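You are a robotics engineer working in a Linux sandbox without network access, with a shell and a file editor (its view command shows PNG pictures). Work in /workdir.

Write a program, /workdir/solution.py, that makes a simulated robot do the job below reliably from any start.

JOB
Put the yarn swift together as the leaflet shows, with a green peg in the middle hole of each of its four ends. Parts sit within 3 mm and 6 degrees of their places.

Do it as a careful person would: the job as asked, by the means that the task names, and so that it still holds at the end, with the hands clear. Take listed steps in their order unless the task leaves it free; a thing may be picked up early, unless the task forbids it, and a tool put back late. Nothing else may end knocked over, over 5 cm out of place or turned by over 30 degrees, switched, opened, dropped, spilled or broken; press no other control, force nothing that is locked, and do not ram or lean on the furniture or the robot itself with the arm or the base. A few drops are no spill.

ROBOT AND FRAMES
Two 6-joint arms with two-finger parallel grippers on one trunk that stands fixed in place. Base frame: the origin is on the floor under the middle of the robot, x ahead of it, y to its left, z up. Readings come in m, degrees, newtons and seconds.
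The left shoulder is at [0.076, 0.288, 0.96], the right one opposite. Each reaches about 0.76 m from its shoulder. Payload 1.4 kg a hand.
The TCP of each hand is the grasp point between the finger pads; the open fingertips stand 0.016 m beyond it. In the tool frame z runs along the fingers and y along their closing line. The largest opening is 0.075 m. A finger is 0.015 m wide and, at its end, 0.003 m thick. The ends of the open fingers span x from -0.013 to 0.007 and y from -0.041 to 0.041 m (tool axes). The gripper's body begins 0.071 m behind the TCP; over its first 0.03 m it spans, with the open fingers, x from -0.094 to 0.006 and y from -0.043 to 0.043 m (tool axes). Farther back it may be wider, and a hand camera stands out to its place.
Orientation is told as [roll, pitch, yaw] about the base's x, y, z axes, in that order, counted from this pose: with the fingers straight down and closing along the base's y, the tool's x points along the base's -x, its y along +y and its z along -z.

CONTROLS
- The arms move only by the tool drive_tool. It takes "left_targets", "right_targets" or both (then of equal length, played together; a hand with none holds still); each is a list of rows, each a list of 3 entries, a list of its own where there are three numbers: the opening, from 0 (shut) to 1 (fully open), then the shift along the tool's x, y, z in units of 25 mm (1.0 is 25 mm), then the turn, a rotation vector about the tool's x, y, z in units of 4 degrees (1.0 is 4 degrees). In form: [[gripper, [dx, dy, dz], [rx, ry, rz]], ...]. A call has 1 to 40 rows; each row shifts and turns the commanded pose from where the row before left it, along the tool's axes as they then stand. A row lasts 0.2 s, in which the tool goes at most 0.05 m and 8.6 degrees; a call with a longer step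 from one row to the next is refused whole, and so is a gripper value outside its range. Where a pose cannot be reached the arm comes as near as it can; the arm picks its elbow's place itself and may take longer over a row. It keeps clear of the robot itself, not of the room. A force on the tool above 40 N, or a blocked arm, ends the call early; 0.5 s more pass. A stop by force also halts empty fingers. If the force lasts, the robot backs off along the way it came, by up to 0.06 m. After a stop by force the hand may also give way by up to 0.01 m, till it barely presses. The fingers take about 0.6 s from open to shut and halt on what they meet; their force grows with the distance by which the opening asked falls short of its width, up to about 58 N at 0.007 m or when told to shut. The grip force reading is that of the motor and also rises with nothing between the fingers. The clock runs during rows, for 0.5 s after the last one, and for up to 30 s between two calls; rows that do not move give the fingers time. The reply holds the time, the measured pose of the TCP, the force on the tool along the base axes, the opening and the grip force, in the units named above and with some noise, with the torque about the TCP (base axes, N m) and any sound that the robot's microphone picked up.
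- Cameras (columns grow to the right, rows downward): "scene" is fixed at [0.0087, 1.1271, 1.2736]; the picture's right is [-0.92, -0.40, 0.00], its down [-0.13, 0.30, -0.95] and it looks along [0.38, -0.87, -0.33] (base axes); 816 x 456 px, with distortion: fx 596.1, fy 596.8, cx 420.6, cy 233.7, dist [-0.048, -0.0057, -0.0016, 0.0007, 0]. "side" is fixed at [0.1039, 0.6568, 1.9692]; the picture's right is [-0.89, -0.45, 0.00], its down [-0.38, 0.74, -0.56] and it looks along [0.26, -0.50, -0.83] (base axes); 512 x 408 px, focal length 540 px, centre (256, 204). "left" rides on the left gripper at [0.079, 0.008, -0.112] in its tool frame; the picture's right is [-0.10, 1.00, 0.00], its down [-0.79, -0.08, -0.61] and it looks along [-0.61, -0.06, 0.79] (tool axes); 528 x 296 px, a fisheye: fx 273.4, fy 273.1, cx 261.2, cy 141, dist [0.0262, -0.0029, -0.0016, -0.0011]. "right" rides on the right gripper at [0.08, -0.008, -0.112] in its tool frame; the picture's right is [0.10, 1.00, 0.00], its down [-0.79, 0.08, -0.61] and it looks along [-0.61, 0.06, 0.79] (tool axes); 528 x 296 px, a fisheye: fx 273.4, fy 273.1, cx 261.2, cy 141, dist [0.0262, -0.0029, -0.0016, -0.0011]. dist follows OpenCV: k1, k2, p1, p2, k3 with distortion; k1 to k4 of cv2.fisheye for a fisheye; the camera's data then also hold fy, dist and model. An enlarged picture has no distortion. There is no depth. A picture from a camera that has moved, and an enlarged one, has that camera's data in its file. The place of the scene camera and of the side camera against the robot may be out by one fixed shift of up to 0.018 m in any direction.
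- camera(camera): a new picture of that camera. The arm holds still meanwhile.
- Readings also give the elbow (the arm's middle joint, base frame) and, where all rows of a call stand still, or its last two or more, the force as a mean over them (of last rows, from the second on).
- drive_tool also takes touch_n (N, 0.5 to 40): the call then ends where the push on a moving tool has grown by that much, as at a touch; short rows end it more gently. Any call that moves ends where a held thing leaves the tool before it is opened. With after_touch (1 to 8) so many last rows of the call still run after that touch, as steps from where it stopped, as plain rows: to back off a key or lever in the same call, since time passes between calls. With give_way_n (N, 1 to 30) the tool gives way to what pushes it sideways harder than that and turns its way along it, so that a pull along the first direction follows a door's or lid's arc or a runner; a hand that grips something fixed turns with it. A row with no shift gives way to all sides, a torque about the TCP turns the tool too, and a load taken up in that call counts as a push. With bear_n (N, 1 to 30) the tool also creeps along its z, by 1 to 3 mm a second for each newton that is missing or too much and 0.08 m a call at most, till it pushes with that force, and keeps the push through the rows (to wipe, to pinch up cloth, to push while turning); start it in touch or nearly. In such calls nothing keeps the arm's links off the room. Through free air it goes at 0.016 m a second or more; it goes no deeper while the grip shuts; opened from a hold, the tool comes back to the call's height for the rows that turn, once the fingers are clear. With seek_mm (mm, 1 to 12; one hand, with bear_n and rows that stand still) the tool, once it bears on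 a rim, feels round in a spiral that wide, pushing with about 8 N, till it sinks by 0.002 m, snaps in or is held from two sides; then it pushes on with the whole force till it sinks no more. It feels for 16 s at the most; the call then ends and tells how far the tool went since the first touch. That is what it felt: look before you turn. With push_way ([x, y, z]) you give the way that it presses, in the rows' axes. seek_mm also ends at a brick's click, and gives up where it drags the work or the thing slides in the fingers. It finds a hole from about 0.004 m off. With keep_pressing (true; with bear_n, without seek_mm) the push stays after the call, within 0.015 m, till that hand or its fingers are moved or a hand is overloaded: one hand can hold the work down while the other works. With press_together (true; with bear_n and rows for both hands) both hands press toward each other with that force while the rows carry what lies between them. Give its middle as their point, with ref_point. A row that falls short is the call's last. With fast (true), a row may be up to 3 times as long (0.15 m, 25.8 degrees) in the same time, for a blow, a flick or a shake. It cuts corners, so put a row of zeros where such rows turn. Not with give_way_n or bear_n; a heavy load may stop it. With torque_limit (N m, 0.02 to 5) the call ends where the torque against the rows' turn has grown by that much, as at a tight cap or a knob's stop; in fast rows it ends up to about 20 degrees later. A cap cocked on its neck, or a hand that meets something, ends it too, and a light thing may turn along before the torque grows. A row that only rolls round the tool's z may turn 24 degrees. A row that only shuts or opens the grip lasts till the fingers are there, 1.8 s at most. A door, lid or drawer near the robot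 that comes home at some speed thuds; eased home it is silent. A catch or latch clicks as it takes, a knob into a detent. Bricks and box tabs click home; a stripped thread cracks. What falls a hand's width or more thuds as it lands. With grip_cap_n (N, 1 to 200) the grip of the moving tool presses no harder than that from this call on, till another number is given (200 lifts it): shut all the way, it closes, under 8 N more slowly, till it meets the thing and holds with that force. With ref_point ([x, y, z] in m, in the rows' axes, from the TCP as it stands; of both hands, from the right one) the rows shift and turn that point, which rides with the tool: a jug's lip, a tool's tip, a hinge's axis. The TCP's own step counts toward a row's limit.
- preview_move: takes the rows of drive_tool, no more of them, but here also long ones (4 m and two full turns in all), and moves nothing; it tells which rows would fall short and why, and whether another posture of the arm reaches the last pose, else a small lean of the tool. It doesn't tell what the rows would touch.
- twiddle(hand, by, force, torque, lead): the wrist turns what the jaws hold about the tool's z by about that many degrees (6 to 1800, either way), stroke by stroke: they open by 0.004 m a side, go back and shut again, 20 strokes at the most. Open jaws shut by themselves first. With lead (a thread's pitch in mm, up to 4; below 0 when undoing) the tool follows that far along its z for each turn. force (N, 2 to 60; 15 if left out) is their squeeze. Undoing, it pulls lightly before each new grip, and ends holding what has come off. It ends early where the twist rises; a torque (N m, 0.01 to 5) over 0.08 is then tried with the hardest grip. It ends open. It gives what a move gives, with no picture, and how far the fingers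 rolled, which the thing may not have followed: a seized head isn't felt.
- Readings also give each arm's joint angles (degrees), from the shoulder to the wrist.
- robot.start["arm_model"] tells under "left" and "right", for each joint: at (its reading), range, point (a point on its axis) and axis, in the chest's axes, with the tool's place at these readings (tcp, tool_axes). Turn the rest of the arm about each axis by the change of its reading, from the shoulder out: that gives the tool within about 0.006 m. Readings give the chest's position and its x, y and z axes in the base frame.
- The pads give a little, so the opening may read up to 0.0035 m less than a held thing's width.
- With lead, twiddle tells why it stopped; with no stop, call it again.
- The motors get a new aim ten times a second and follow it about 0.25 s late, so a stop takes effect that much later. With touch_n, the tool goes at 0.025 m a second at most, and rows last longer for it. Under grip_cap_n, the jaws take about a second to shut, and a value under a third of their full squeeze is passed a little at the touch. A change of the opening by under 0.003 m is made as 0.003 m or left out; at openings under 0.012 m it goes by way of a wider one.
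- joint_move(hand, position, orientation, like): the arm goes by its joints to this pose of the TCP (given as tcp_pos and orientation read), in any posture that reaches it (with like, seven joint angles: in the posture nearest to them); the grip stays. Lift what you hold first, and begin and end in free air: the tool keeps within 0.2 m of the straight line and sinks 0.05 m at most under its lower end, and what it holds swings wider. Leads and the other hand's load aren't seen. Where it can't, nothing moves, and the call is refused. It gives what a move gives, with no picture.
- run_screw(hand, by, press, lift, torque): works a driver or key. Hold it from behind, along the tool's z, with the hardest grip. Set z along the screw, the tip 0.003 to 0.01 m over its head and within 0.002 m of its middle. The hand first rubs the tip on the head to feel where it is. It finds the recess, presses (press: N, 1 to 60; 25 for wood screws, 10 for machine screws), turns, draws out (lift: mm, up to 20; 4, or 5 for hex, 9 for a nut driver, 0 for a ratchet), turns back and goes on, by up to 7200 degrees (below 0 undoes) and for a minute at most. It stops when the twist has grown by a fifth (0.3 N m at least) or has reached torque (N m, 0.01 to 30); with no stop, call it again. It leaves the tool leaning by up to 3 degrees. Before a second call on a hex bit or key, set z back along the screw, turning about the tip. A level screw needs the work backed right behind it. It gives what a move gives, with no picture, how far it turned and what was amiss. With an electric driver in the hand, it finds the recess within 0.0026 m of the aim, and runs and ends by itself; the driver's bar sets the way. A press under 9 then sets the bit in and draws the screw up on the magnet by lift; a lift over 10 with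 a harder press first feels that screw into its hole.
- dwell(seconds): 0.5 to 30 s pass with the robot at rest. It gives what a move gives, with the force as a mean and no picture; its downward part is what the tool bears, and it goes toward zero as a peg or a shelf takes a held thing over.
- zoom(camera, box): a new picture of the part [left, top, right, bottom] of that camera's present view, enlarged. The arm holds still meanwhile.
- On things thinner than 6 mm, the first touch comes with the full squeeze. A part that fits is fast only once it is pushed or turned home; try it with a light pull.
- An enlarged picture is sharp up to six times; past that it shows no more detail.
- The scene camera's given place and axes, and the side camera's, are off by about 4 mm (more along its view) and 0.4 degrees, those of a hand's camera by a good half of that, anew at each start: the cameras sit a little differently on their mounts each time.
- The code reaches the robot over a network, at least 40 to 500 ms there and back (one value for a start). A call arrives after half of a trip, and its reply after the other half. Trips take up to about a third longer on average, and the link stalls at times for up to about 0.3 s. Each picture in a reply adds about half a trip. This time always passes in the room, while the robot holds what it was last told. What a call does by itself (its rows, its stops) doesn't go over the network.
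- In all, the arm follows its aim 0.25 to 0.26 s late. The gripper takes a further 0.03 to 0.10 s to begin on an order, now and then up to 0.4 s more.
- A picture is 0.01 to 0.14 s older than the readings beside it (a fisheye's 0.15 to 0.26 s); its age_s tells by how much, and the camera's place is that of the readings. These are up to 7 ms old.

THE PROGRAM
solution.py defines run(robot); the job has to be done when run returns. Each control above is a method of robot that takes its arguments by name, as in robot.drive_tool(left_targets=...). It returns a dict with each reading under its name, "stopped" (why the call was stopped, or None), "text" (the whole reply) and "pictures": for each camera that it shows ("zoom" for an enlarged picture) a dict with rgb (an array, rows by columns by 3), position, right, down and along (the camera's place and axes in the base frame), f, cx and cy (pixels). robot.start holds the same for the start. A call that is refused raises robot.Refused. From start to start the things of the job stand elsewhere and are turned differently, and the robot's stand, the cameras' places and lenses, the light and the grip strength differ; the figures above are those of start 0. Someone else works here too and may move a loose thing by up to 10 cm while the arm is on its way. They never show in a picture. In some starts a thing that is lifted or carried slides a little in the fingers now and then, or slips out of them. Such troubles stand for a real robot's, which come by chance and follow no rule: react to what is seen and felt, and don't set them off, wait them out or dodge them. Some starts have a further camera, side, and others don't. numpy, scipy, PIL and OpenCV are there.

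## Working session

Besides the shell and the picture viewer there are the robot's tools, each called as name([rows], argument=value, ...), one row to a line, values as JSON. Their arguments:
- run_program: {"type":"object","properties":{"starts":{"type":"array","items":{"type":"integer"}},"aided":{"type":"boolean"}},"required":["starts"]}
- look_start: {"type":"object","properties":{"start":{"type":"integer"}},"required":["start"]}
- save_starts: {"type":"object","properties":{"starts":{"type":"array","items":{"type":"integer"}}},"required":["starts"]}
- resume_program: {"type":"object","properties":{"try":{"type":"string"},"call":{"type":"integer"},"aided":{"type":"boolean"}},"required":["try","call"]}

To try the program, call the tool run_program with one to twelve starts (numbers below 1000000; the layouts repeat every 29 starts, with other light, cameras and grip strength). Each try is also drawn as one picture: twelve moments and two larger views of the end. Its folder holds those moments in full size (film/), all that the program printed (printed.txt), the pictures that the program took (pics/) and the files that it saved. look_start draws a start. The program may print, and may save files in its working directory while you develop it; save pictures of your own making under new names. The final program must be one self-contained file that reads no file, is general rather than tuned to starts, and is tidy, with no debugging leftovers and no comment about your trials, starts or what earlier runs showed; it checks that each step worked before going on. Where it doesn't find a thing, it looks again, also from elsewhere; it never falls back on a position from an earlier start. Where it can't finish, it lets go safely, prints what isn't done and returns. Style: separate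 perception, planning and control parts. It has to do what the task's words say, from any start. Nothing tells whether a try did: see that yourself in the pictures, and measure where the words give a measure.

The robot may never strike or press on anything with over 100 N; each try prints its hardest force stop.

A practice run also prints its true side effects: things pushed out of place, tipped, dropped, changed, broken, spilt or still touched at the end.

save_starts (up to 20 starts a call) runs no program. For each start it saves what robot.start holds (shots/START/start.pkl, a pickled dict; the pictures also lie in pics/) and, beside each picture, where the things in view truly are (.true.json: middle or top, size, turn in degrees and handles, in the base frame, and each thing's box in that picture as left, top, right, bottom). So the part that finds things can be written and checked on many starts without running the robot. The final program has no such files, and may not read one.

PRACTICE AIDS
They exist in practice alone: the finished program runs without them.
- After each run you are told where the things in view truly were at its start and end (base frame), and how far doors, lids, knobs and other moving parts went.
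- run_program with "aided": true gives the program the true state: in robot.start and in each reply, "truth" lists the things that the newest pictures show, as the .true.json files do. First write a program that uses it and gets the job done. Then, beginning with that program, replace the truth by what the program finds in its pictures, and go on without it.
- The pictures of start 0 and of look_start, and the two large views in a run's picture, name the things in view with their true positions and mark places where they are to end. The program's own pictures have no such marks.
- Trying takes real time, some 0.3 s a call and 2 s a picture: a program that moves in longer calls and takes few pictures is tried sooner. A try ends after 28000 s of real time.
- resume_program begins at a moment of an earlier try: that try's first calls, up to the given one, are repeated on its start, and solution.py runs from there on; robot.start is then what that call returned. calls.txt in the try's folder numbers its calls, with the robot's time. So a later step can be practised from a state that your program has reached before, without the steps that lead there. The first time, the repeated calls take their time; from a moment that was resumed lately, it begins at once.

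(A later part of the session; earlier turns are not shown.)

```bash
cd /workdir; cat src/c_planning.py src/d_control.py
```

```text
# ======================================================================================
# Planning
# ======================================================================================

SIDES = {"left": 1, "right": -1}
PEG_HOLE = HOLE_OFFSETS[1]
DISC_SEAT = (BAR_HEIGHT + DISC_HEIGHT) / 2
ARM_SEAT = BAR_HEIGHT + DISC_HEIGHT
CLASH = 100.0           # the cost from which on a plan may touch something on its way
FITTING_ROOM = 10.0     # the margin that an arm needs to move finely
SHIFTING_COST = 15.0    # what it takes to be worth moving the base before building on it


@dataclass
class Grip:
    """A way to hold a part."""
    tool: np.ndarray    # the tool's pose in the part's frame
    width: float
    opening: float      # of the fingers on the way to the part and away from it
    depth: float        # how far the fingertips reach down past the part's top
    spins: tuple        # the turns about its axis that leave the part the same
    cost: float
    fine: bool = True   # whether the part can be fitted in this grip, and not only be shifted


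@dataclass
class Transfer:
    """How one hand takes a part, turned by spin about its axis, and sets it down again."""
    arm: ArmModel
    grip: Grip
    spin: float
    seat_spin: float
    cost: float


@dataclass
class Drag:
    """How one hand draws a part over the table with its shut fingertips."""
    arm: ArmModel
    tool: np.ndarray    # the tool's pose, from the part's place along the room's axes
    way: np.ndarray


def on_fingertips(tool):
    """The tool's pose, shifted so that the lowest corner of the fingertips is at the origin."""
    z, rear, front, _ = FINGER_SECTIONS[0]
    return shift(*-min(carry(tool, [(rear, 0, z), (front, 0, z)]), key=lambda corner: corner[2])) @ tool


def grip_at(x, tip_height, tilt):
    """The tool pose whose lowest fingertip corner is at this height."""
    return shift(x, 0, tip_height + on_fingertips(pointing(tilt))[2, 3]) @ pointing(tilt)


def grips_for(shape):
    """The grips that suit a part."""
    around = tuple(range(0, 360, 15))
    if shape is DISC:
        return [Grip(grip_at(-0.012 * np.sin(np.radians(tilt)) - 0.002, -0.0035, tilt), 2 * DISC_RADIUS, 0.066,
                     0.01, around, (tilt / 12)**2, fine=tilt < 30) for tilt in (5, 15, 22, 28, 35, 42, 47)]
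    if shape is SEATED_PEG:
        return [Grip(grip_at(0.0, PEG_LENGTH - depth, tilt), 2 * PEG_RADIUS, 0.04, depth, around,
                     ((tilt - 15) / 10)**2 + 100 * (0.05 - depth))
                for tilt in (10, 20, 28, 35, 42) for depth in (0.05, 0.03)]
    if shape is PEG:    # lying; fingers that lean toward the tenon can stand it up
        return [Grip(inverse(LYING) @ grip_at(0.065, -0.0055, tilt), 2 * PEG_RADIUS, 0.036, 0.014,
                     tuple(range(0, 360, 10)), abs(tilt + 32) / 10, fine=tilt < -20)
                for tilt in (-32, -25, -10, 5, 20, 35)]
    return [Grip(grip_at(-offset, -0.0045, tilt), BAR_WIDTH, 0.052, 0.014, (0, 180),
                 ((tilt - 15) / 9)**2 + 700 * (offset - 0.048))
            for tilt in (5, 15, 25, 35) for offset in (0.048, 0.065)]


def reach_cost(margin, room=0.0):
    return np.where(margin > 2, np.maximum(38 - margin, 0)**2 / 30 + CLASH * (margin < room), np.inf)


def crowding_cost(tool, opening, things):
    """The cost of having the hand close to things; beyond CLASH if it would touch them."""
    fingers, body = (carry(tool, points) for points in gripper_points(opening))
    boards, others = ([item for item in things if (item.shape is BOARD) == flat] for flat in (True, False))
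    floor = min(fingers[:, 2].min() - TABLE, nearest_gap(fingers, boards), body[:, 2].min() - TABLE, nearest_gap(body, boards))
    gap = min(nearest_gap(fingers, others), nearest_gap(body, others) - 0.005, 10 * floor)
    return 2000 * max(0.0, 0.012 - gap) if gap > 0 else CLASH - 5000 * gap


def crossing_cost(side, tool):
    """The cost of reaching over toward the other arm where that one rests; beyond CLASH if they would meet."""
    other = next(other for other in SIDES if other != side)
    across = SIDES[other] * tool[1, 3]
    if across < 0.1:
        return 0.0
    gap = balls_gap(arm_balls(side, np.array([tool, raised(tool, 0.1)])), arm_balls(other, rest_pose(other)[None]))
    return 100 * (across - 0.1) + CLASH * (gap < 0.02)


def spin_costs(arm, poses, grip, room):
    """For each spin, what it costs the arm to have the tool at a part in all these poses; and the first tool pose."""
    tools = np.array([[pose @ turn("z", spin) @ grip.tool for spin in grip.spins] for pose in poses])
    costs = reach_cost(np.minimum(arm.margin(tools), arm.margin(raised(tools, 0.05))).min(axis=0), room)
    costs = costs + 0.02 * abs(arm.read_joints(tools[0])[0][:, 5])
    costs[tools[0, :, 2, 3] - abs(tools[0, :, 2, 1]) * grip.opening < TABLE] = np.inf
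    return costs, tools[0]


def best_spin(arm, poses, grip, things, room=0.0):
    """The cheapest way to have the tool at a part in the first pose, and go on to the others: cost and spin."""
    costs, tools = spin_costs(arm, poses, grip, room)
    best = (np.inf, 0.0)
    for k in np.argsort(costs):
        if costs[k] < best[0]:
            cost = costs[k] + crowding_cost(tools[k], grip.opening, things) + crossing_cost(arm.side, tools[k])
            best = min(best, (cost, grip.spins[k]))
    return best


def ways_to_take(arms, item, things, fitting=True):
    """The beginnings of transfers: for each hand and grip, the easiest way to take the item."""
    takes = []
    for arm, grip in itertools.product(arms, [grip for grip in grips_for(item.shape) if grip.fine or not fitting]):
        cost, spin = best_spin(arm, [item.pose], grip, things)
        takes.append(Transfer(arm, grip, spin, spin, cost + grip.cost))
    return takes


def plan_transfer(takes, seats, things, fitting=True):
    """The easiest way to end one of these transfers at the first seat and go on to the others, or None."""
    best, limit = None, 2 * CLASH
    for take in takes:
        if take.cost < limit and (take.grip.fine or not fitting):
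            cost, spin = best_spin(take.arm, seats, take.grip, things, FITTING_ROOM * fitting)
            if take.cost + cost < limit:
                best = replace(take, seat_spin=spin, cost=take.cost + cost)
                limit = best.cost
    return best


def stances(arm, seat, grip, things, heights):
    """The easy ways to have the tool at a seated peg: cost, spin, and the room the arm takes at these heights over it."""
    return [(cost + crowding_cost(tool, grip.opening, things), spin,
             arm_balls(arm.side, np.array([raised(tool, height) for height in heights])))
            for spin, cost, tool in zip(grip.spins, *spin_costs(arm, [seat], grip, FITTING_ROOM)) if cost < CLASH]


def plan_steadied(arms, takes, seat, handle, things):
    """The easiest way to end one of these transfers at a seat while the other hand holds the handle, a seated peg.

    Returns the transfer, whose cost includes that of the hold, and the hold; or None.
    """
    best, limit = None, CLASH
    for worker, helper in itertools.permutations(arms):
        puts = [(replace(take, seat_spin=spin, cost=take.cost + cost), balls)
                for take in takes if take.arm is worker and take.grip.fine and take.cost < CLASH
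                for cost, spin, balls in stances(worker, seat, take.grip, things, (0.0, 0.06, 0.12))]
        holds = [(Transfer(helper, grip, spin, spin, 0.5 * (cost + grip.cost)), balls)
                 for grip in grips_for(SEATED_PEG) if puts
                 for cost, spin, balls in stances(helper, handle.pose, grip, things, (0.0, 0.09))]
        for (put, its_balls), (hold, other_balls) in itertools.product(puts, holds):
            if put.cost + hold.cost < limit:
                gap = balls_gap(its_balls, other_balls)
                cost = put.cost + hold.cost + 1000 * max(0.0, 0.04 - gap)
                if gap > 0.012 and cost < limit:
                    best, limit = (replace(put, cost=cost), hold), cost
    return best


def plan_pegs(arms, scene, pegs, seats):
    """The order in which these pegs best go to the seats, of which the first and the last two share an arm.

    The first two pegs go into different arms, so that each can be held while its arm gets the other one;
    the first is also held while the second goes in.
    """
    @functools.cache
    def cost(seat, filled):
        peg, seated = scene.things[pegs[len(filled)]], {k: Item(SEATED_PEG, seats[k]) for k in filled}
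        handle = seated.pop(seat ^ 1 if seat ^ 1 in filled else min(filled, default=None), None)
        things = scene.besides(*pegs[:len(filled) + 1]) + list(seated.values())
        takes = ways_to_take(arms, peg, things)
        if handle:
            plans = plan_steadied(arms, takes, seats[seat], handle, things)
            return plans[0].cost if plans else 3 * CLASH
        transfer = plan_transfer(takes, [seats[seat]], things)
        return transfer.cost if transfer else 3 * CLASH

    return min((order for order in itertools.permutations(range(4)) if order[0] ^ 1 != order[1]),
               key=lambda order: sum(cost(seat, frozenset(order[:k])) for k, seat in enumerate(order)))


def table_points(scene, inset, step):
    """Points that are surely well on the table: those within the span of the two boards."""
    rim = np.concatenate([carry(board.pose, board.shape.edges["point"]) for board in scene.boards()])
    span = cv2.convexHull(rim[:, :2].astype(np.float32))
    return [(x, y) for x in np.arange(0.3, 0.66, step) for y in np.arange(-0.27, 0.28, step)
            if cv2.pointPolygonTest(span, (x, y), True) > inset]


def plan_relay(arms, scene, name, takes, seats):
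    """A place from which the part can be taken for fitting, and the one of the transfers that gets it there; or None."""
    item, things = scene.things[name], scene.besides(name)
    points = item.shape.edges["point"][::3]
    middle = shift(*np.mean(item.shape.bounds(), axis=0))
    attitude = (LYING if item.shape.colour == GREEN else np.eye(4)) @ inverse(middle)
    yaws, rest = range(0, 360, 360 if item.shape is DISC else 45), TABLE - carry(attitude, points)[:, 2].min()
    places = [level(x, y, rest, yaw) @ attitude for x, y in table_points(scene, 0.05, 0.04) for yaw in yaws]
    places = [place for place in places if nearest_gap(carry(place, points) * (1, 1, 0) + (TABLE + 0.003) * UP, things) > 0.02]
    if item.shape is PEG and lean_of(item.pose) > 86:
        places += [swayed((item.pose @ middle)[:3, 3], np.radians([0, 0, 0, 0, 0, yaw])) @ item.pose for yaw in yaws[1:]]
    onward = [plan_transfer(ways_to_take(arms, replace(item, pose=place), things), seats, things) for place in places]
    best = (2 * CLASH, None)
    for cost, k in sorted((plan.cost, k) for k, plan in enumerate(onward) if plan and plan.cost < CLASH):
        transfer = cost < best[0] and plan_transfer(takes, [places[k]], things, fitting=False)
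        if transfer and cost + transfer.cost < best[0]:
            best = cost + transfer.cost, (places[k], transfer)
    return best[1]


def plan_drag(arms, scene, name):
    """How to draw a flat part that is too far off for a grip nearer to an arm, or None."""
    item, things = scene.things[name], scene.besides(name)
    arm = min(arms, key=lambda arm: np.linalg.norm(item.place - ARM_ROOT[arm.side]))
    away = (item.place - ARM_ROOT[arm.side]) * (1, 1, 0)
    bearing = np.degrees(np.arctan2(away[1], away[0]))
    rim = carry(raised(item.pose, 0.002), item.shape.edges["point"][::3])
    ways = []
    for aside in (0, 20, -20, 40, -40, 60, -60):
        steps = -np.arange(0.005, 0.13, 0.005)[:, None] * turn("z", bearing + aside)[:3, 0]
        ways += list(itertools.takewhile(lambda way: nearest_gap(rim + way, things) > 0.002, steps))[2:][::-3]

    def cost(tool, way):
        tools = [shift(*item.place + share * way) @ tool for share in (0, 1)]
        return sum(reach_cost(arm.margin(raised(pose, 0.02))) + crowding_cost(pose, 0.0, things) for pose in tools)

    for way in sorted(ways, key=lambda way: np.linalg.norm(away + way) + 0.1 * np.linalg.norm(way)):
        touch = shift(*0.012 * unit(way)) @ level(0, 0, rim[:, 2].max() - 0.002 - item.place[2], bearing)
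        tool = min((touch @ on_fingertips(pointing(tilt) @ turn("z", spin))
                    for tilt in range(40, 70, 4) for spin in (-90, -75, -60, 60, 75, 90)), key=lambda tool: cost(tool, way))
        if cost(tool, way) < CLASH:
            return Drag(arm, tool, way)
    return None


def footprint():
    """Points around the crossed feet."""
    bar = np.array([(x, y * BAR_WIDTH, 0) for x in np.linspace(-0.5, 0.5, 13) * FOOT_LENGTH for y in (-0.5, 0.5)])
    return np.r_[bar, carry(turn("z", 90), bar)]


def site_costs(sites, bar_arm, peg_arm, boards, loose):
    """What it would cost to build the swift with its base at each of these poses."""
    def cheapest(arm, seats, shape, spins):
        margins = [(arm.margin(raised(seats @ turn("z", spin) @ grip.tool, 0.04)), grip.cost)
                   for grip in grips_for(shape) for spin in spins]
        return np.min([np.minimum(reach_cost(margin), CLASH - margin) + cost for margin, cost in margins], axis=0)

    costs = sum(2 * cheapest(bar_arm, sites @ level(0, 0, ARM_SEAT, yaw), FOOT, (0, 180)) for yaw in (0, 90))
    for yaw in range(0, 360, 90):
        holes = (sites @ turn("z", yaw) @ shift(PEG_HOLE, 0, ARM_SEAT + BAR_HEIGHT / 2))[:, :3, 3]
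        away = holes - ARM_ROOT[peg_arm.side]
        seats = np.tile(np.eye(4), (len(sites), 1, 1))
        seats[:, :3, 3] = holes
        seats[:, :3, :3] = Rotation.from_rotvec(np.outer(np.arctan2(away[:, 1], away[:, 0]), UP)).as_matrix()
        costs = costs + cheapest(peg_arm, seats, SEATED_PEG, (0,))
    feet = (footprint() @ sites[:, :3, :3].transpose(0, 2, 1) + sites[:, None, :3, 3]).reshape(-1, 3)
    gaps = [np.ones(len(feet))]
    for item in boards + loose:
        feet[:, 2] = item.place[2] - 0.002 * (item.shape is BOARD)
        gaps.append(item.shape.distance(carry(inverse(item.pose), feet)) - 0.02 * (item.shape is DISC))
    gap = np.min(gaps, axis=0).reshape(len(sites), -1).min(axis=1)
    return costs + np.where(gap > 0.012, 1000 * np.maximum(0.03 - gap, 0), np.inf)


def plan_site(arms, scene):
    """Where to bring the base, between the boards, so that it suits both arms; None if it may stay."""
    base, boards = scene.things["base"], scene.boards()
    loose = [item for item in scene.besides("base", *BOARDS) if not item.held]
    bar_arm, peg_arm = sorted(arms, key=lambda arm: -SIDES[arm.side] * scene.things["lower arm"].place[1])
    sites = np.array([level(x, y, TABLE + BAR_HEIGHT / 2, yaw) for yaw in range(0, 180, 15)
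                      for x, y in table_points(scene, carry(turn("z", yaw), footprint())[:, 0].max() - 0.005, 0.015)])
    costs = site_costs(np.r_[base.pose[None], sites], bar_arm, peg_arm, boards, loose)
    outside = np.linalg.norm(sites[:, :3, 3] - base.place, axis=1).min() > 0.02
    best, takes = (costs[0] + CLASH * outside, None), ways_to_take(arms, base, scene.besides("base"))
    for k in np.argsort(costs[1:])[:40]:
        if costs[k + 1] + SHIFTING_COST < best[0]:
            transfer = plan_transfer(takes, [sites[k]], scene.besides("base"))
            if transfer:
                best = min(best, (costs[k + 1] + SHIFTING_COST + 0.2 * transfer.cost, k), key=lambda pair: pair[0])
    return None if best[1] is None else sites[best[1]]


def rest_pose(side):
    return level(0.24, 0.34 * SIDES[side], TABLE + 0.28) @ pointing(10)


def overview(arm, point, swing=0.0):
    """A tool pose from which the hand's camera has the surroundings of the point in clear view."""
    away = np.subtract(point[:2], ARM_ROOT[arm.side][:2])
    target = level(*point[:2], TABLE + 0.04, np.degrees(np.arctan2(away[1], away[0])) + swing)
    poses = np.array([target @ pointing(tilt) @ turn("y", -sight) @ shift(z=-distance) @ turn("y", sight)
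                      @ shift(*-CAMERA_PLACE) for distance in (0.45, 0.4, 0.35) for sight in (17, 11)
                      for tilt in (25, 20, 30, 15, 10, 38)])
    poses = poses[poses[:, 2, 3] > TABLE + 0.19]
    return poses[np.argmax(np.minimum(arm.margin(poses), 11))]


def blend(side, start, end, shares):
    """Poses on the straight line between two, turning as the joints would."""
    first, last = joints_of(side, np.array([start, end]))[0]
    poses = [forward(side, first + share * (last - first)) for share in shares]
    return [rigid(pose[:3, :3], start[:3, 3] + share * (end - start)[:3, 3]) for pose, share in zip(poses, shares)]


def plan_route(arm, start, goal, opening, load, things):
    """Waypoints to the goal: straight if the way is free, else as little higher as needed."""
    points = np.concatenate([*gripper_points(opening), load])

    def gap(poses):
        return nearest_gap(np.concatenate([carry(pose, points) for pose in poses]), things)

    needed = min(0.018, 0.9 * gap([start]), 0.9 * gap([goal]))
    for lift in np.arange(0.0, 0.2, 0.02):
        height = min(start[2, 3], goal[2, 3]) + lift
        first, last = (raised(pose, max(0.0, height - pose[2, 3])) for pose in (start, goal))
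        if gap(blend(arm.side, first, last, np.linspace(0, 1, 25))) >= needed:
            break
    return [first, last, goal]


# ======================================================================================
# Control
# ======================================================================================

ROW_SHIFT, ROW_TURN, ROWS_PER_CALL = 0.025, 4.0, 40
SOFT_GRIP, FULL_GRIP = 3, 200
LARGEST_LAG = spread(20, 25, 4, 4)
WIDE_VIEW = np.radians([-41, -31, 41, 31])


class Mishap(Exception):
    """A step went wrong in a way that calls for a fresh look and another go."""


class SwiftLost(Mishap):
    """The swift is not where it was last seen."""


class Hand:
    """One arm with its gripper and camera; all poses are true ones, as far as they are known."""

    def __init__(self, robot, side):
        self.robot, self.side, self.arm = robot, side, ArmModel(side)
        self._note(robot.start)
        shot = robot.start["pictures"][side]
        self.focal, self.centre, self.size = shot["f"], (shot["cx"], shot["cy"]), shot["rgb"].shape[1::-1]
        self.mount = self.told_mount = inverse(self.read) @ camera_pose(shot)
        self.aim, self.order = self.read, min(1.0, self.opening / FULL_OPENING)
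        self.lag, self.trail, self.gains = np.zeros(6), np.zeros(6), None

    def _note(self, reply):
        angles = reply[f"{self.side}_orientation"]
        self.read = rigid(Rotation.from_euler("xyz", angles, degrees=True).as_matrix() @ FINGERS_DOWN,
                          reply[f"{self.side}_tcp_pos"])
        self.opening = reply[f"{self.side}_gripper_width"]

    @property
    def pose(self):
        return self.arm.true_pose(self.read)

    def _drive(self, aims, **options):
        """Sends the commanded pose through the aims; returns whether the arm could reach them all."""
        aims = [self.aim, *aims, aims[-1]]
        steps = [untwist(inverse(first) @ second) for first, second in zip(aims, aims[1:])]
        rows = [[self.order, (step[:3] / ROW_SHIFT).tolist(), (np.degrees(step[3:]) / ROW_TURN).tolist()]
                for step in steps]
        for step in np.diff(joints_of(self.side, np.array(aims))[0], axis=0):
            self.trail = np.clip(self.trail + step, -JOINT_PLAY, JOINT_PLAY)
        reached = True
        for first in range(0, len(rows), ROWS_PER_CALL):
            reply = self.robot.drive_tool(**{f"{self.side}_targets": rows[first:first + ROWS_PER_CALL]}, **options)
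            self._note(reply)
            if reply["stopped"]:
                self.aim = self.read
                raise Mishap(f"the {self.side} hand was stopped ({reply['stopped']})")
            reached &= "out of reach" not in reply["text"]
        reached &= np.all(abs(sway_between(self.read, aims[-1])) < LARGEST_LAG)
        self.aim = aims[-1] if reached else self.read
        return reached

    def _glide(self, waypoints, pace):
        """Rows' aims through the waypoints, easing in and out of each leg.

        The arm strays from its readings where the joints' errors change quickly, so it goes slowly there.
        """
        aims, start, shares = [], self.aim, np.linspace(0, 1, 9)
        for end in waypoints:
            poses = blend(self.side, start, end, shares)
            joints, errors = joints_of(self.side, np.array(poses))[0], [self.arm.joint_errors(pose) for pose in poses]
            steps = np.c_[np.array([apart(*pair) for pair in zip(poses, poses[1:])]) / (pace, 4),
                          np.diff(joints, axis=0) / 4.5, np.diff(errors, axis=0) / 0.6]
            rows = np.r_[0, np.cumsum(abs(steps).max(axis=1))]
            count = int(np.ceil(rows[-1] - 0.01))
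            eased = rows[-1] * (1 - np.cos(np.pi * np.arange(1, count) / max(count, 1))) / 2
            aims += blend(self.side, start, end, np.interp(eased, rows, shares)) + [end] * (count > 0)
            start = end
        return aims or [start]

    def move(self, *waypoints, pace=0.025):
        """Goes through free air; returns whether it has come near the last waypoint."""
        for path in (waypoints, waypoints[-1:]):
            if self._drive(self._glide([self.arm.read_pose(pose) for pose in path], pace)):
                break
        return apart(self.pose, waypoints[-1])[0] < 0.03

    def nudge(self, goal, pace=0.008, touching=False):
        """Goes to a pose nearby, making up for the arm's sag and for the play of joints that turn back."""
        start = joints_of(self.side, self.aim)[0] - self.trail
        if not touching:
            self.lag = sway_between(self.read, forward(self.side, start))
        goal = self.arm.read_pose(goal)
        end = joints_of(self.side, swayed(goal[:3, 3], self.lag) @ goal)[0]
        trail = np.where(abs(end - start) > JOINT_PLAY / 4, np.sign(end - start) * JOINT_PLAY, self.trail)
        self._drive(self._glide([forward(self.side, joints + trail) for joints in (start, end)], pace))

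    def give(self, point):
        """The motion by which the soft arm yields to one newton that pushes up at the point."""
        joints, tip = joints_of(self.side, self.read)[0], self.pose[:3, 3]
        slopes = np.array([sway_between(self.read, forward(self.side, joints + 0.01 * step)) for step in np.eye(6)])
        slopes /= np.radians(0.01)
        return slopes.T @ (slopes @ np.r_[UP, np.cross(point - tip, UP)] / JOINT_STIFFNESS)

    def press(self, point, force):
        """Pushes straight down at the point with about this force, and lets up again."""
        low = swayed(self.aim[:3, 3], -force * self.give(point)) @ self.aim
        self._drive(blend(self.side, self.aim, low, [0.2, 0.4, 0.6, 0.8, 1, 1, 1, 0.6, 0.3, 0]))

    def stir(self, radius):
        """Circles sideways about the present aim, to free a part that rests on a rim."""
        angles = np.radians(np.arange(0, 481, 40))
        self._drive([shift(radius * np.cos(angle), radius * np.sin(angle)) @ self.aim for angle in angles] + [self.aim])

    def set_opening(self, opening):
        self.order = opening / FULL_OPENING
        self._drive([self.aim] * 3)

    def shut_softly(self):
        """Closes the fingers slowly until they touch, and only then squeezes."""
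        self.order = 0.0
        for force in (SOFT_GRIP, FULL_GRIP):
            self._drive([self.aim], grip_cap_n=force)

    def wait(self, seconds):
        self._note(self.robot.dwell(seconds=seconds))

    def view_of(self, points):
        """The angles, left, top, right and bottom, within which the camera sees the points."""
        local = carry(inverse(self.pose @ self.mount), points)
        angles = unit(local[:, :2]) * np.arctan2(np.hypot(local[:, 0], local[:, 1]), local[:, 2])[:, None]
        return np.r_[angles.min(axis=0) - 0.05, angles.max(axis=0) + 0.05]

    def picture(self, reckoning, view):
        box = np.clip(view * self.focal + np.tile(self.centre, 2), 0, np.tile(self.size, 2))
        shot = self.robot.zoom(camera=self.side, box=[int(edge) for edge in box])["pictures"]["zoom"]
        self.read = camera_pose(shot) @ inverse(self.told_mount)
        picture = Picture(shot, self.mount, *reckoning.expect(self.arm, self.read), self.opening, self.gains)
        self.gains = picture.gains
        return picture

    def recentre(self, offset):
        """Takes in that the camera shows the middle of the jaws this far along the tool's y."""
        self.mount = shift(y=-offset) @ self.mount
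        self.arm.errors[self.arm.TOOL] += (0, 1000 * offset, 0)
```

```bash
cd /workdir; cat src/a_geometry.py
```

```text
"""Builds the yarn swift: base, cross foot, bearing disc, two arms, four pegs.

Every part is located by fitting its edge model to a hand camera's picture. The part in
the hand and the place where it belongs are measured in the same picture, so the arm's own
errors drop out. Lengths are in metres, angles in degrees unless a name says otherwise.
"""
import contextlib
import copy
import functools
import itertools
from dataclasses import dataclass, field, replace

import cv2
import numpy as np
from scipy.linalg import block_diag
from scipy.spatial.distance import cdist
from scipy.spatial.transform import Rotation

# ======================================================================================
# Geometry
# ======================================================================================

UP = np.array([0.0, 0.0, 1.0])
FINGERS_DOWN = np.diag([-1.0, 1.0, -1.0])


def rigid(rotation=np.eye(3), position=(0.0, 0.0, 0.0)):
    pose = np.eye(4)
    pose[:3, :3], pose[:3, 3] = rotation, position
    return pose


def inverse(pose):
    return np.linalg.inv(pose)


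def carry(pose, points):
    """The points, given in the pose's frame, in the frame that the pose is given in."""
    return np.asarray(points, float) @ pose[:3, :3].T + pose[:3, 3]


def shift(x=0.0, y=0.0, z=0.0):
    return rigid(position=(x, y, z))


def turn(axis, degrees):
    vector = np.zeros(3)
    vector["xyz".index(axis)] = np.radians(degrees)
    return rigid(cv2.Rodrigues(vector)[0])


def twist(vector):
    """The pose made of a shift (first three entries) and a rotation vector in radians."""
    return rigid(cv2.Rodrigues(np.asarray(vector[3:], float))[0], vector[:3])


def untwist(pose):
    return np.r_[pose[:3, 3], Rotation.from_matrix(pose[:3, :3]).as_rotvec()]


def swayed(pivot, vector):
    """The motion that shifts the pivot and turns about it, along the room's axes."""
    return shift(*pivot) @ twist(vector) @ shift(*-pivot)


def sway_between(first, second):
    return np.r_[second[:3, 3] - first[:3, 3], untwist(second @ inverse(first))[3:]]


def level(x, y, z, yaw=0.0):
    return shift(x, y, z) @ turn("z", yaw)


def raised(pose, height):
    return shift(z=height) @ pose


def pointing(tilt):
    """A tool frame whose fingers lean from straight down toward +x by tilt."""
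    return turn("y", -tilt) @ rigid(FINGERS_DOWN)


def yaw_of(pose):
    return np.degrees(np.arctan2(pose[1, 0], pose[0, 0]))


def lean_of(pose):
    """The angle between the pose's z axis and the vertical, either way up."""
    return np.degrees(np.arccos(min(1.0, abs(pose[2, 2]))))


def wrap(angle, period=360.0):
    return (angle + period / 2) % period - period / 2


def unit(vectors):
    vectors = np.asarray(vectors, float)
    return vectors / (np.linalg.norm(vectors, axis=-1, keepdims=True) + 1e-12)


def apart(first, second):
    """Distance and angle between two poses."""
    step = untwist(inverse(first) @ second)
    return np.linalg.norm(step[:3]), np.degrees(np.linalg.norm(step[3:]))


def spread(xy, z, lean, yaw):
    """Standard deviations of a pose, from millimetres and degrees."""
    return np.r_[np.r_[np.ones(2) * xy, z] / 1000, np.radians(np.r_[np.ones(2) * lean, yaw])]


# ======================================================================================
# The robot
# ======================================================================================

ARM_ROOT = {"left": np.array([0.06, 0.3, 0.96]), "right": np.array([0.06, -0.3, 0.96])}
SHOULDER_OUT, UPPER_ARM, FOREARM, WRIST_DROP = 0.02, 0.264, (0.245, 0.06), 0.074
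TCP_FROM_WRIST = np.array([-0.044, 0.0, -0.1662])
CAMERA_PLACE = np.array([0.079, 0.0, -0.112])   # in the tool frame
JOINT_RANGE = np.array([[-140, 140], [-48, 118], [16, 175], [-88, 88], [-88, 88], [-118, 118]])
JOINT_STIFFNESS = np.array([160, 160, 160, 30, 30, 30])     # newton metres a radian
JOINT_PLAY = np.array([0.08, 0.33, 0.13, 0.1, 0.12, 0.06])  # by which friction makes a joint trail its aim
FULL_OPENING = 0.075


def links(side, joints):
    """The poses of forearm, wrist and tool at these joint angles: swing, shoulder, elbow, pitch, roll, twist."""
    swing, shoulder, elbow, pitch, roll, spin = joints
    forearm = (level(*ARM_ROOT[side], swing) @ shift(SHOULDER_OUT) @ turn("y", shoulder)
               @ shift(z=UPPER_ARM) @ turn("y", elbow - 90))
    wrist = forearm @ shift(FOREARM[0], 0, FOREARM[1]) @ turn("y", pitch - 90) @ shift(z=-WRIST_DROP)
    return forearm, wrist, wrist @ turn("x", roll) @ turn("z", spin) @ rigid(FINGERS_DOWN, TCP_FROM_WRIST)


def forward(side, joints):
    return links(side, joints)[-1]


def joints_of(side, poses):
    """Joint angles for one or many tool poses, and how far each is from a stretched arm."""
    hand = poses[..., :3, :3] @ FINGERS_DOWN
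    wrist = poses[..., :3, 3] - hand @ TCP_FROM_WRIST - ARM_ROOT[side]
    swing = np.arctan2(wrist[..., 1], wrist[..., 0])
    c, s = np.cos(swing), np.sin(swing)
    outward = c[..., None] * hand[..., 0, :] + s[..., None] * hand[..., 1, :]
    across = c[..., None] * hand[..., 1, :] - s[..., None] * hand[..., 0, :]
    slope = np.arctan2(outward[..., 2], hand[..., 2, 2])
    roll = np.arcsin(np.clip(-across[..., 2], -1, 1))
    spin = np.arctan2(across[..., 0], across[..., 1])
    out = np.hypot(wrist[..., 0], wrist[..., 1]) - SHOULDER_OUT + WRIST_DROP * np.sin(slope)
    up = wrist[..., 2] + WRIST_DROP * np.cos(slope)
    span, forearm = np.hypot(out, up), np.hypot(*FOREARM)
    bend = np.arccos(np.clip((span**2 - UPPER_ARM**2 - forearm**2) / (2 * UPPER_ARM * forearm), -1, 1))
    shoulder = np.arctan2(out, up) - np.arctan2(forearm * np.sin(bend), UPPER_ARM + forearm * np.cos(bend))
    elbow = bend + np.arctan2(FOREARM[1], FOREARM[0])
    joints = np.stack([swing, shoulder, elbow, np.pi + slope - shoulder - elbow, roll, spin], axis=-1)
    return np.degrees(joints), UPPER_ARM + forearm - span


# Balls that enclose the forearm, the wrist and the hand, in their frames: x, y, z and radius in millimetres.
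ARM_BALLS = [[(0, 0, 60, 88), (90, 0, 65, 50), (165, 0, 68, 42), (250, 0, 60, 52)],
             [(0, 0, 14, 40), (73, 0, 9, 42)],
             [(-44, 0, -140, 40), (-70, 40, -85, 35), (-70, -40, -85, 35), (-5, 0, -15, 45), (75, 0, -115, 25)]]


def arm_balls(side, poses):
    """Centres and radii of balls that enclose an arm with its tool at each of these poses."""
    return np.concatenate([np.c_[carry(link, balls[:, :3]), balls[:, 3]]
                           for joints in joints_of(side, poses)[0]
                           for link, balls in zip(links(side, joints), (np.array(part) / 1000 for part in ARM_BALLS))])


def balls_gap(first, second):
    return (cdist(first[:, :3], second[:, :3]) - first[:, 3:] - second[:, 3]).min()


class ArmModel:
    """An arm's kinematics and its errors (degrees and millimetres), as far as its camera has revealed them.

    Joint offsets and shifts of tool and base last; a small sway of the tool comes and goes with the posture.
    """
    OFFSETS, TOOL, BASE, SWAY = slice(0, 6), slice(6, 9), slice(9, 12), slice(12, 18)

    def __init__(self, side):
        self.side, self.errors = side, np.zeros(18)

    def _parts(self, errors):
        sway = twist(errors[self.SWAY] * spread(1, 1, 1, 1))
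        return errors[self.OFFSETS], shift(*errors[self.TOOL] / 1000), sway[:3, :3], sway[:3, 3] + errors[self.BASE] / 1000

    def true_pose(self, read, change=0.0):
        offsets, tool, rotation, displacement = self._parts(self.errors + change)
        pose = forward(self.side, joints_of(self.side, read)[0] + offsets) @ tool
        return rigid(rotation @ pose[:3, :3], pose[:3, 3] + displacement)

    def read_joints(self, poses):
        offsets, tool, rotation, displacement = self._parts(self.errors)
        poses = np.array(poses)
        poses[..., :3, :3], poses[..., :3, 3] = rotation.T @ poses[..., :3, :3], poses[..., :3, 3] - displacement
        joints, slack = joints_of(self.side, poses @ inverse(tool))
        return joints - offsets, slack

    def read_pose(self, pose):
        return forward(self.side, self.read_joints(pose)[0])

    def joint_errors(self, read):
        """By how much the true joint angles differ from their readings at this pose."""
        return joints_of(self.side, self.true_pose(read))[0] - joints_of(self.side, read)[0]

    def margin(self, poses):
        """The room left at each pose, true or as read: degrees to a joint's stop, or millimetres of stretch."""
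        joints, slack = (np.array(both) for both in zip(self.read_joints(poses), joints_of(self.side, poses)))
        room = np.minimum(joints - JOINT_RANGE[:, 0], JOINT_RANGE[:, 1] - joints)
        return np.minimum(room.min(axis=-1), 1000 * slack).min(axis=0)

    def sensitivity(self, read):
        """How the tool's true pose changes with each of the errors."""
        pose, steps = self.true_pose(read), np.eye(len(self.errors))
        return np.array([sway_between(pose, self.true_pose(read, 0.01 * step)) / 0.01 for step in steps]).T


# A finger's cross-sections along the tool's z: (z, rear x, front x, thickness).
FINGER_SECTIONS = [(0.016, -0.013, 0.005, 0.003), (0.0, -0.022, 0.006, 0.007),
                   (-0.02, -0.036, 0.006, 0.014), (-0.058, -0.08, 0.006, 0.029),
                   (-0.075, -0.094, 0.006, 0.029)]
PALM = ((-0.094, -0.048, -0.2), (0.006, 0.048, -0.064))


def corners(low, high):
    return np.array(list(itertools.product(*zip(low, high))), float)


def gripper_hulls(opening):
    """Convex pieces of the gripper in the tool frame, each as its corner points."""
    hulls = [corners(*PALM)]
    for sign in (-1, 1):
        rings = [[(x, sign * (opening / 2 + y), z) for x in (rear, front) for y in (0, thick)]
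                 for z, rear, front, thick in FINGER_SECTIONS]
        hulls += [np.array(a + b) for a, b in zip(rings, rings[1:])]
    return hulls


def gripper_points(opening):
    """Points on the fingers, and on the palm, wrist and camera, in the tool frame."""
    z, rear, front, thick = np.array(FINGER_SECTIONS[::-1]).T
    fingers = [(x, sign * (opening / 2 + y), height)
               for height in np.arange(0.016, -0.07, -0.006) for sign in (-1, 1)
               for x in np.linspace(np.interp(height, z, rear), np.interp(height, z, front), 5)
               for y in (0, np.interp(height, z, thick))]
    palm = itertools.product(np.linspace(-0.094, 0.006, 7), np.linspace(-0.048, 0.048, 7),
                             np.linspace(-0.27, -0.064, 10))
    camera = itertools.product(np.linspace(0.02, 0.096, 6), (-0.022, 0, 0.022), (-0.128, -0.112, -0.096))
    return np.array(fingers), np.array(list(palm) + list(camera))


# ======================================================================================
# The parts
# ======================================================================================

TABLE = 0.74
BAR_WIDTH, BAR_HEIGHT, NOTCH_WIDTH, NOTCH_BEVEL = 0.034, 0.018, 0.0346, 0.0015
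FOOT_LENGTH, ARM_LENGTH = 0.24, 0.32
BORE_RADIUS, HOLE_RADIUS, HOLE_OFFSETS = 0.0053, 0.005, (0.07, 0.105, 0.14)
PIN_RADIUS, PIN_TOP, PIN_BEVEL = 0.005, 0.051, 0.002
DISC_RADIUS, DISC_HEIGHT, DISC_BEVEL = 0.024, 0.012, 0.001
PEG_RADIUS, PEG_LENGTH, TENON_RADIUS, TENON_LENGTH = 0.0079, 0.085, 0.0048, 0.017
BOARD_SIZE, RAIL_TOP, SOCKET_TOP = (0.33, 0.25, 0.006), 0.014, 0.024

WOOD, DARK, GREEN, SHADED, WHITE, SLATE, STEEL = range(7)
EDGE = np.dtype([("point", float, 3), ("tangent", float, 3), ("face", float, 3),
                 ("other_face", float, 3), ("colour", int), ("hole", bool), ("kind", int)])


def edge_samples(points, tangents, face, other_face, colour, hole=False):
    """Points along an edge between two faces; edges between like faces are of one kind."""
    samples = np.zeros(len(points), EDGE)
    for name, value in zip(EDGE.names, (points, tangents, face, other_face, colour, hole)):
        samples[name] = value
    samples["kind"] = hash((colour, *np.round(np.r_[samples["face"][0], samples["other_face"][0]], 2)))
    return samples


def straight_edge(start, end, face, other_face, colour, spacing=0.002):
    start, run = np.asarray(start, float), np.subtract(end, start)
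    count = max(1, round(np.linalg.norm(run) / spacing))
    shares = (np.arange(count)[:, None] + 0.5) / count
    return edge_samples(start + shares * run, unit(run), face, other_face, colour)


def round_edge(centre, radius, face, other_face, colour, hole=False):
    """A circle about z; each of its two faces is given as (radial, axial) normal."""
    count = int(np.clip(radius / (0.00015 if colour in (GREEN, SHADED) else 0.00025), 20, 72))
    angles = (np.arange(count) + 0.5) * 2 * np.pi / count
    radial = np.c_[np.cos(angles), np.sin(angles), 0 * angles]
    normals = [unit(out * radial + up * UP) for out, up in (face, other_face)]
    return edge_samples(centre + radius * radial, np.cross(UP, radial), *normals, colour, hole)


def hole_rims(x, radius, bottom, top, colour):
    return [round_edge((x, 0, z), radius, (0, way), (-1, 0), colour, hole=True)
            for z, way in ((bottom, -1), (top, 1))]


@dataclass(eq=False)
class Shape:
    """Sharp edges, and the solids (boxes, and cylinders about z) that a part is made of."""
    colour: int
    edges: np.ndarray
    boxes: list = field(default_factory=list)        # (low corner, high corner)
    cylinders: list = field(default_factory=list)    # (radius, bottom, top, colour)

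    def bounds(self):
        return self.edges["point"].min(axis=0), self.edges["point"].max(axis=0)

    def outline(self, eye):
        """The edges, with the lines at which the cylinders curve out of sight."""
        pieces, distance = [self.edges], np.hypot(eye[0], eye[1])
        toward = unit([eye[0], eye[1], 0.0])
        for (radius, bottom, top, colour), sign in itertools.product(self.cylinders, (-1, 1)):
            if distance > radius:
                share = radius / distance
                out = share * toward + sign * np.sqrt(1 - share**2) * np.cross(UP, toward)
                pieces.append(straight_edge(radius * out + bottom * UP, radius * out + top * UP,
                                            unit(out + 0.2 * toward), unit(out - 0.2 * toward),
                                            colour, spacing=0.001))
        return np.concatenate(pieces)

    def distance(self, points):
        """How far each point is from the part; below zero inside it."""
        gaps = [np.maximum(low - points, points - high) for low, high in self.boxes]
        gaps += [np.c_[np.hypot(points[:, 0], points[:, 1]) - radius,
                       np.maximum(bottom - points[:, 2], points[:, 2] - top)]
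                 for radius, bottom, top, _ in self.cylinders]
        return np.min([np.linalg.norm(np.maximum(gap, 0), axis=1) + np.minimum(gap.max(axis=1), 0)
                       for gap in gaps], axis=0)

    def hides(self, points, eye):
        """Whether the sight line from each point to the eye passes through the part."""
        rays = eye - points
        rays[abs(rays) < 1e-9] = 1e-9
        hidden = np.zeros(len(points), bool)
        for low, high in self.boxes:
            a, b = (low - points) / rays, (high - points) / rays
            enter, leave = np.minimum(a, b).max(axis=1), np.maximum(a, b).min(axis=1)
            hidden |= (leave > np.maximum(enter, 0)) & (enter < 1)
        for radius, bottom, top, _ in self.cylinders:
            square = (rays[:, :2]**2).sum(axis=1)
            middle = -(points[:, :2] * rays[:, :2]).sum(axis=1) / square
            half = middle**2 - ((points[:, :2]**2).sum(axis=1) - radius**2) / square
            root = np.sqrt(np.maximum(half, 0))
            a, b = (bottom - points[:, 2]) / rays[:, 2], (top - points[:, 2]) / rays[:, 2]
            enter = np.maximum(middle - root, np.minimum(a, b))
            leave = np.minimum(middle + root, np.maximum(a, b))
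            hidden |= (half > 0) & (leave > np.maximum(enter, 0)) & (enter < 1)
        return hidden


def bar_shape(length, colour, notch_up, holes=(), pin=False):
    """A bar along x with a half-lap notch; the origin is the middle of the notch's floor."""
    w, h, n, b = BAR_WIDTH / 2, BAR_HEIGHT / 2, NOTCH_WIDTH / 2, NOTCH_BEVEL
    way, end = (1 if notch_up else -1), length / 2
    half = [(end, -h), (end, h), (n + b, h), (n, h - b), (n, 0)]
    profile = np.array([(x, 0, way * z) for x, z in half + [(-x, z) for x, z in half[::-1]]])
    runs = np.roll(profile, -1, axis=0) - profile
    normals = way * unit(np.cross((0, 1, 0), runs))
    edges, side = [], np.array([0, w, 0])
    for i, (point, run, normal) in enumerate(zip(profile, runs, normals)):
        edges += [straight_edge(point + s * side, point + run + s * side, normal, (0, s, 0), colour)
                  for s in (-1, 1)]
        if point[2] != 0:
            edges.append(straight_edge(point - side, point + side, normals[i - 1], normal, colour))
    for x in holes:
        edges += hole_rims(x, HOLE_RADIUS, -h, h, colour) + hole_rims(-x, HOLE_RADIUS, -h, h, colour)
    cylinders = []
    if pin:
        cylinders = [(PIN_RADIUS, 0.0, PIN_TOP - PIN_BEVEL, STEEL)]
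        edges += [round_edge((0, 0, PIN_TOP - PIN_BEVEL), PIN_RADIUS, (1, 1), (1, 0), STEEL),
                  round_edge((0, 0, PIN_TOP), PIN_RADIUS - PIN_BEVEL, (0, 1), (1, 1), STEEL)]
    else:
        edges += hole_rims(0.0, BORE_RADIUS, *sorted((0.0, -way * h)), colour)
    blocks = [(-end, end, -h, 0), (n + b, end, 0, h), (-end, -n - b, 0, h),
              (n, n + b, 0, h - b), (-n - b, -n, 0, h - b)]
    boxes = [(np.array([x0, -w, min(way * z0, way * z1)]), np.array([x1, w, max(way * z0, way * z1)]))
             for x0, x1, z0, z1 in blocks]
    return Shape(colour, np.concatenate(edges), boxes, cylinders)


def disc_shape():
    """The bearing disc about z; the origin is its middle."""
    h, b, edges = DISC_HEIGHT / 2, DISC_BEVEL, []
    for way in (-1, 1):
        edges += [round_edge((0, 0, way * h), DISC_RADIUS - b, (0, way), (1, way), WHITE),
                  round_edge((0, 0, way * (h - b)), DISC_RADIUS, (1, way), (1, 0), WHITE),
                  round_edge((0, 0, way * (h - b)), BORE_RADIUS, (0, way), (-1, 0), WHITE, hole=True)]
    return Shape(WHITE, np.concatenate(edges), cylinders=[(DISC_RADIUS, b - h, h - b, WHITE)])


def peg_shape(tenon):
    """A peg along z; the origin is the middle of its shoulder, with the tenon below."""
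    b, tip, top = 0.001, 0.0015, SHADED if tenon else GREEN     # a peg in the hand has its top in the shade
    edges = [round_edge((0, 0, PEG_LENGTH), PEG_RADIUS - b, (0, 1), (1, 1), top),
             round_edge((0, 0, PEG_LENGTH - b), PEG_RADIUS, (1, 1), (1, 0), top),
             round_edge((0, 0, 0), PEG_RADIUS, (0, -1), (1, 0), GREEN)]
    cylinders = [(PEG_RADIUS, 0.0, PEG_LENGTH - b, GREEN)]
    if tenon:
        edges += [round_edge((0, 0, tip - TENON_LENGTH), TENON_RADIUS, (1, -1), (1, 0), WOOD),
                  round_edge((0, 0, -TENON_LENGTH), TENON_RADIUS - tip, (0, -1), (1, -1), WOOD)]
        cylinders.append((TENON_RADIUS, tip - TENON_LENGTH, 0.0, WOOD))
    return Shape(GREEN, np.concatenate(edges), cylinders=cylinders)


def board_shape():
    """The slate-coloured top of a parts board; the origin is its middle."""
    x, y = BOARD_SIZE[0] / 2, BOARD_SIZE[1] / 2
    ring = np.array([(x, y, 0), (-x, y, 0), (-x, -y, 0), (x, -y, 0)])
    edges = [straight_edge(a, b, UP, unit(0.1 * unit(a + b) - UP), SLATE, spacing=0.005)
             for a, b in zip(ring, np.roll(ring, -1, axis=0))]
    return Shape(SLATE, np.concatenate(edges), [(np.array([-x, -y, -BOARD_SIZE[2]]), np.array([x, y, -0.001]))])


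BASE = bar_shape(FOOT_LENGTH, DARK, True, pin=True)
FOOT = bar_shape(FOOT_LENGTH, DARK, False)
LOWER_ARM = bar_shape(ARM_LENGTH, WOOD, True, HOLE_OFFSETS)
UPPER_ARM_BAR = bar_shape(ARM_LENGTH, WOOD, False, HOLE_OFFSETS)
DISC, BOARD = disc_shape(), board_shape()
PEG, SEATED_PEG = peg_shape(tenon=True), peg_shape(tenon=False)
LYING = turn("y", 90)   # lays a peg on its side, with its top toward +x
SOCKET = Shape(SLATE, SEATED_PEG.edges, cylinders=[(0.01, BOARD_SIZE[2] - SOCKET_TOP, 0.0, SLATE)])
HAND = Shape(SLATE, SEATED_PEG.edges, [np.array(box) for box in (
    PALM, ((0.0, -0.022, -0.128), (0.096, 0.022, -0.096)), ((-0.04, -0.02, -0.064), (0.006, 0.02, 0.016)))])
PEGS_SWEEP = Shape(GREEN, SEATED_PEG.edges, cylinders=[(HOLE_OFFSETS[1] + PEG_RADIUS, 0.0, PEG_LENGTH, GREEN)])
```

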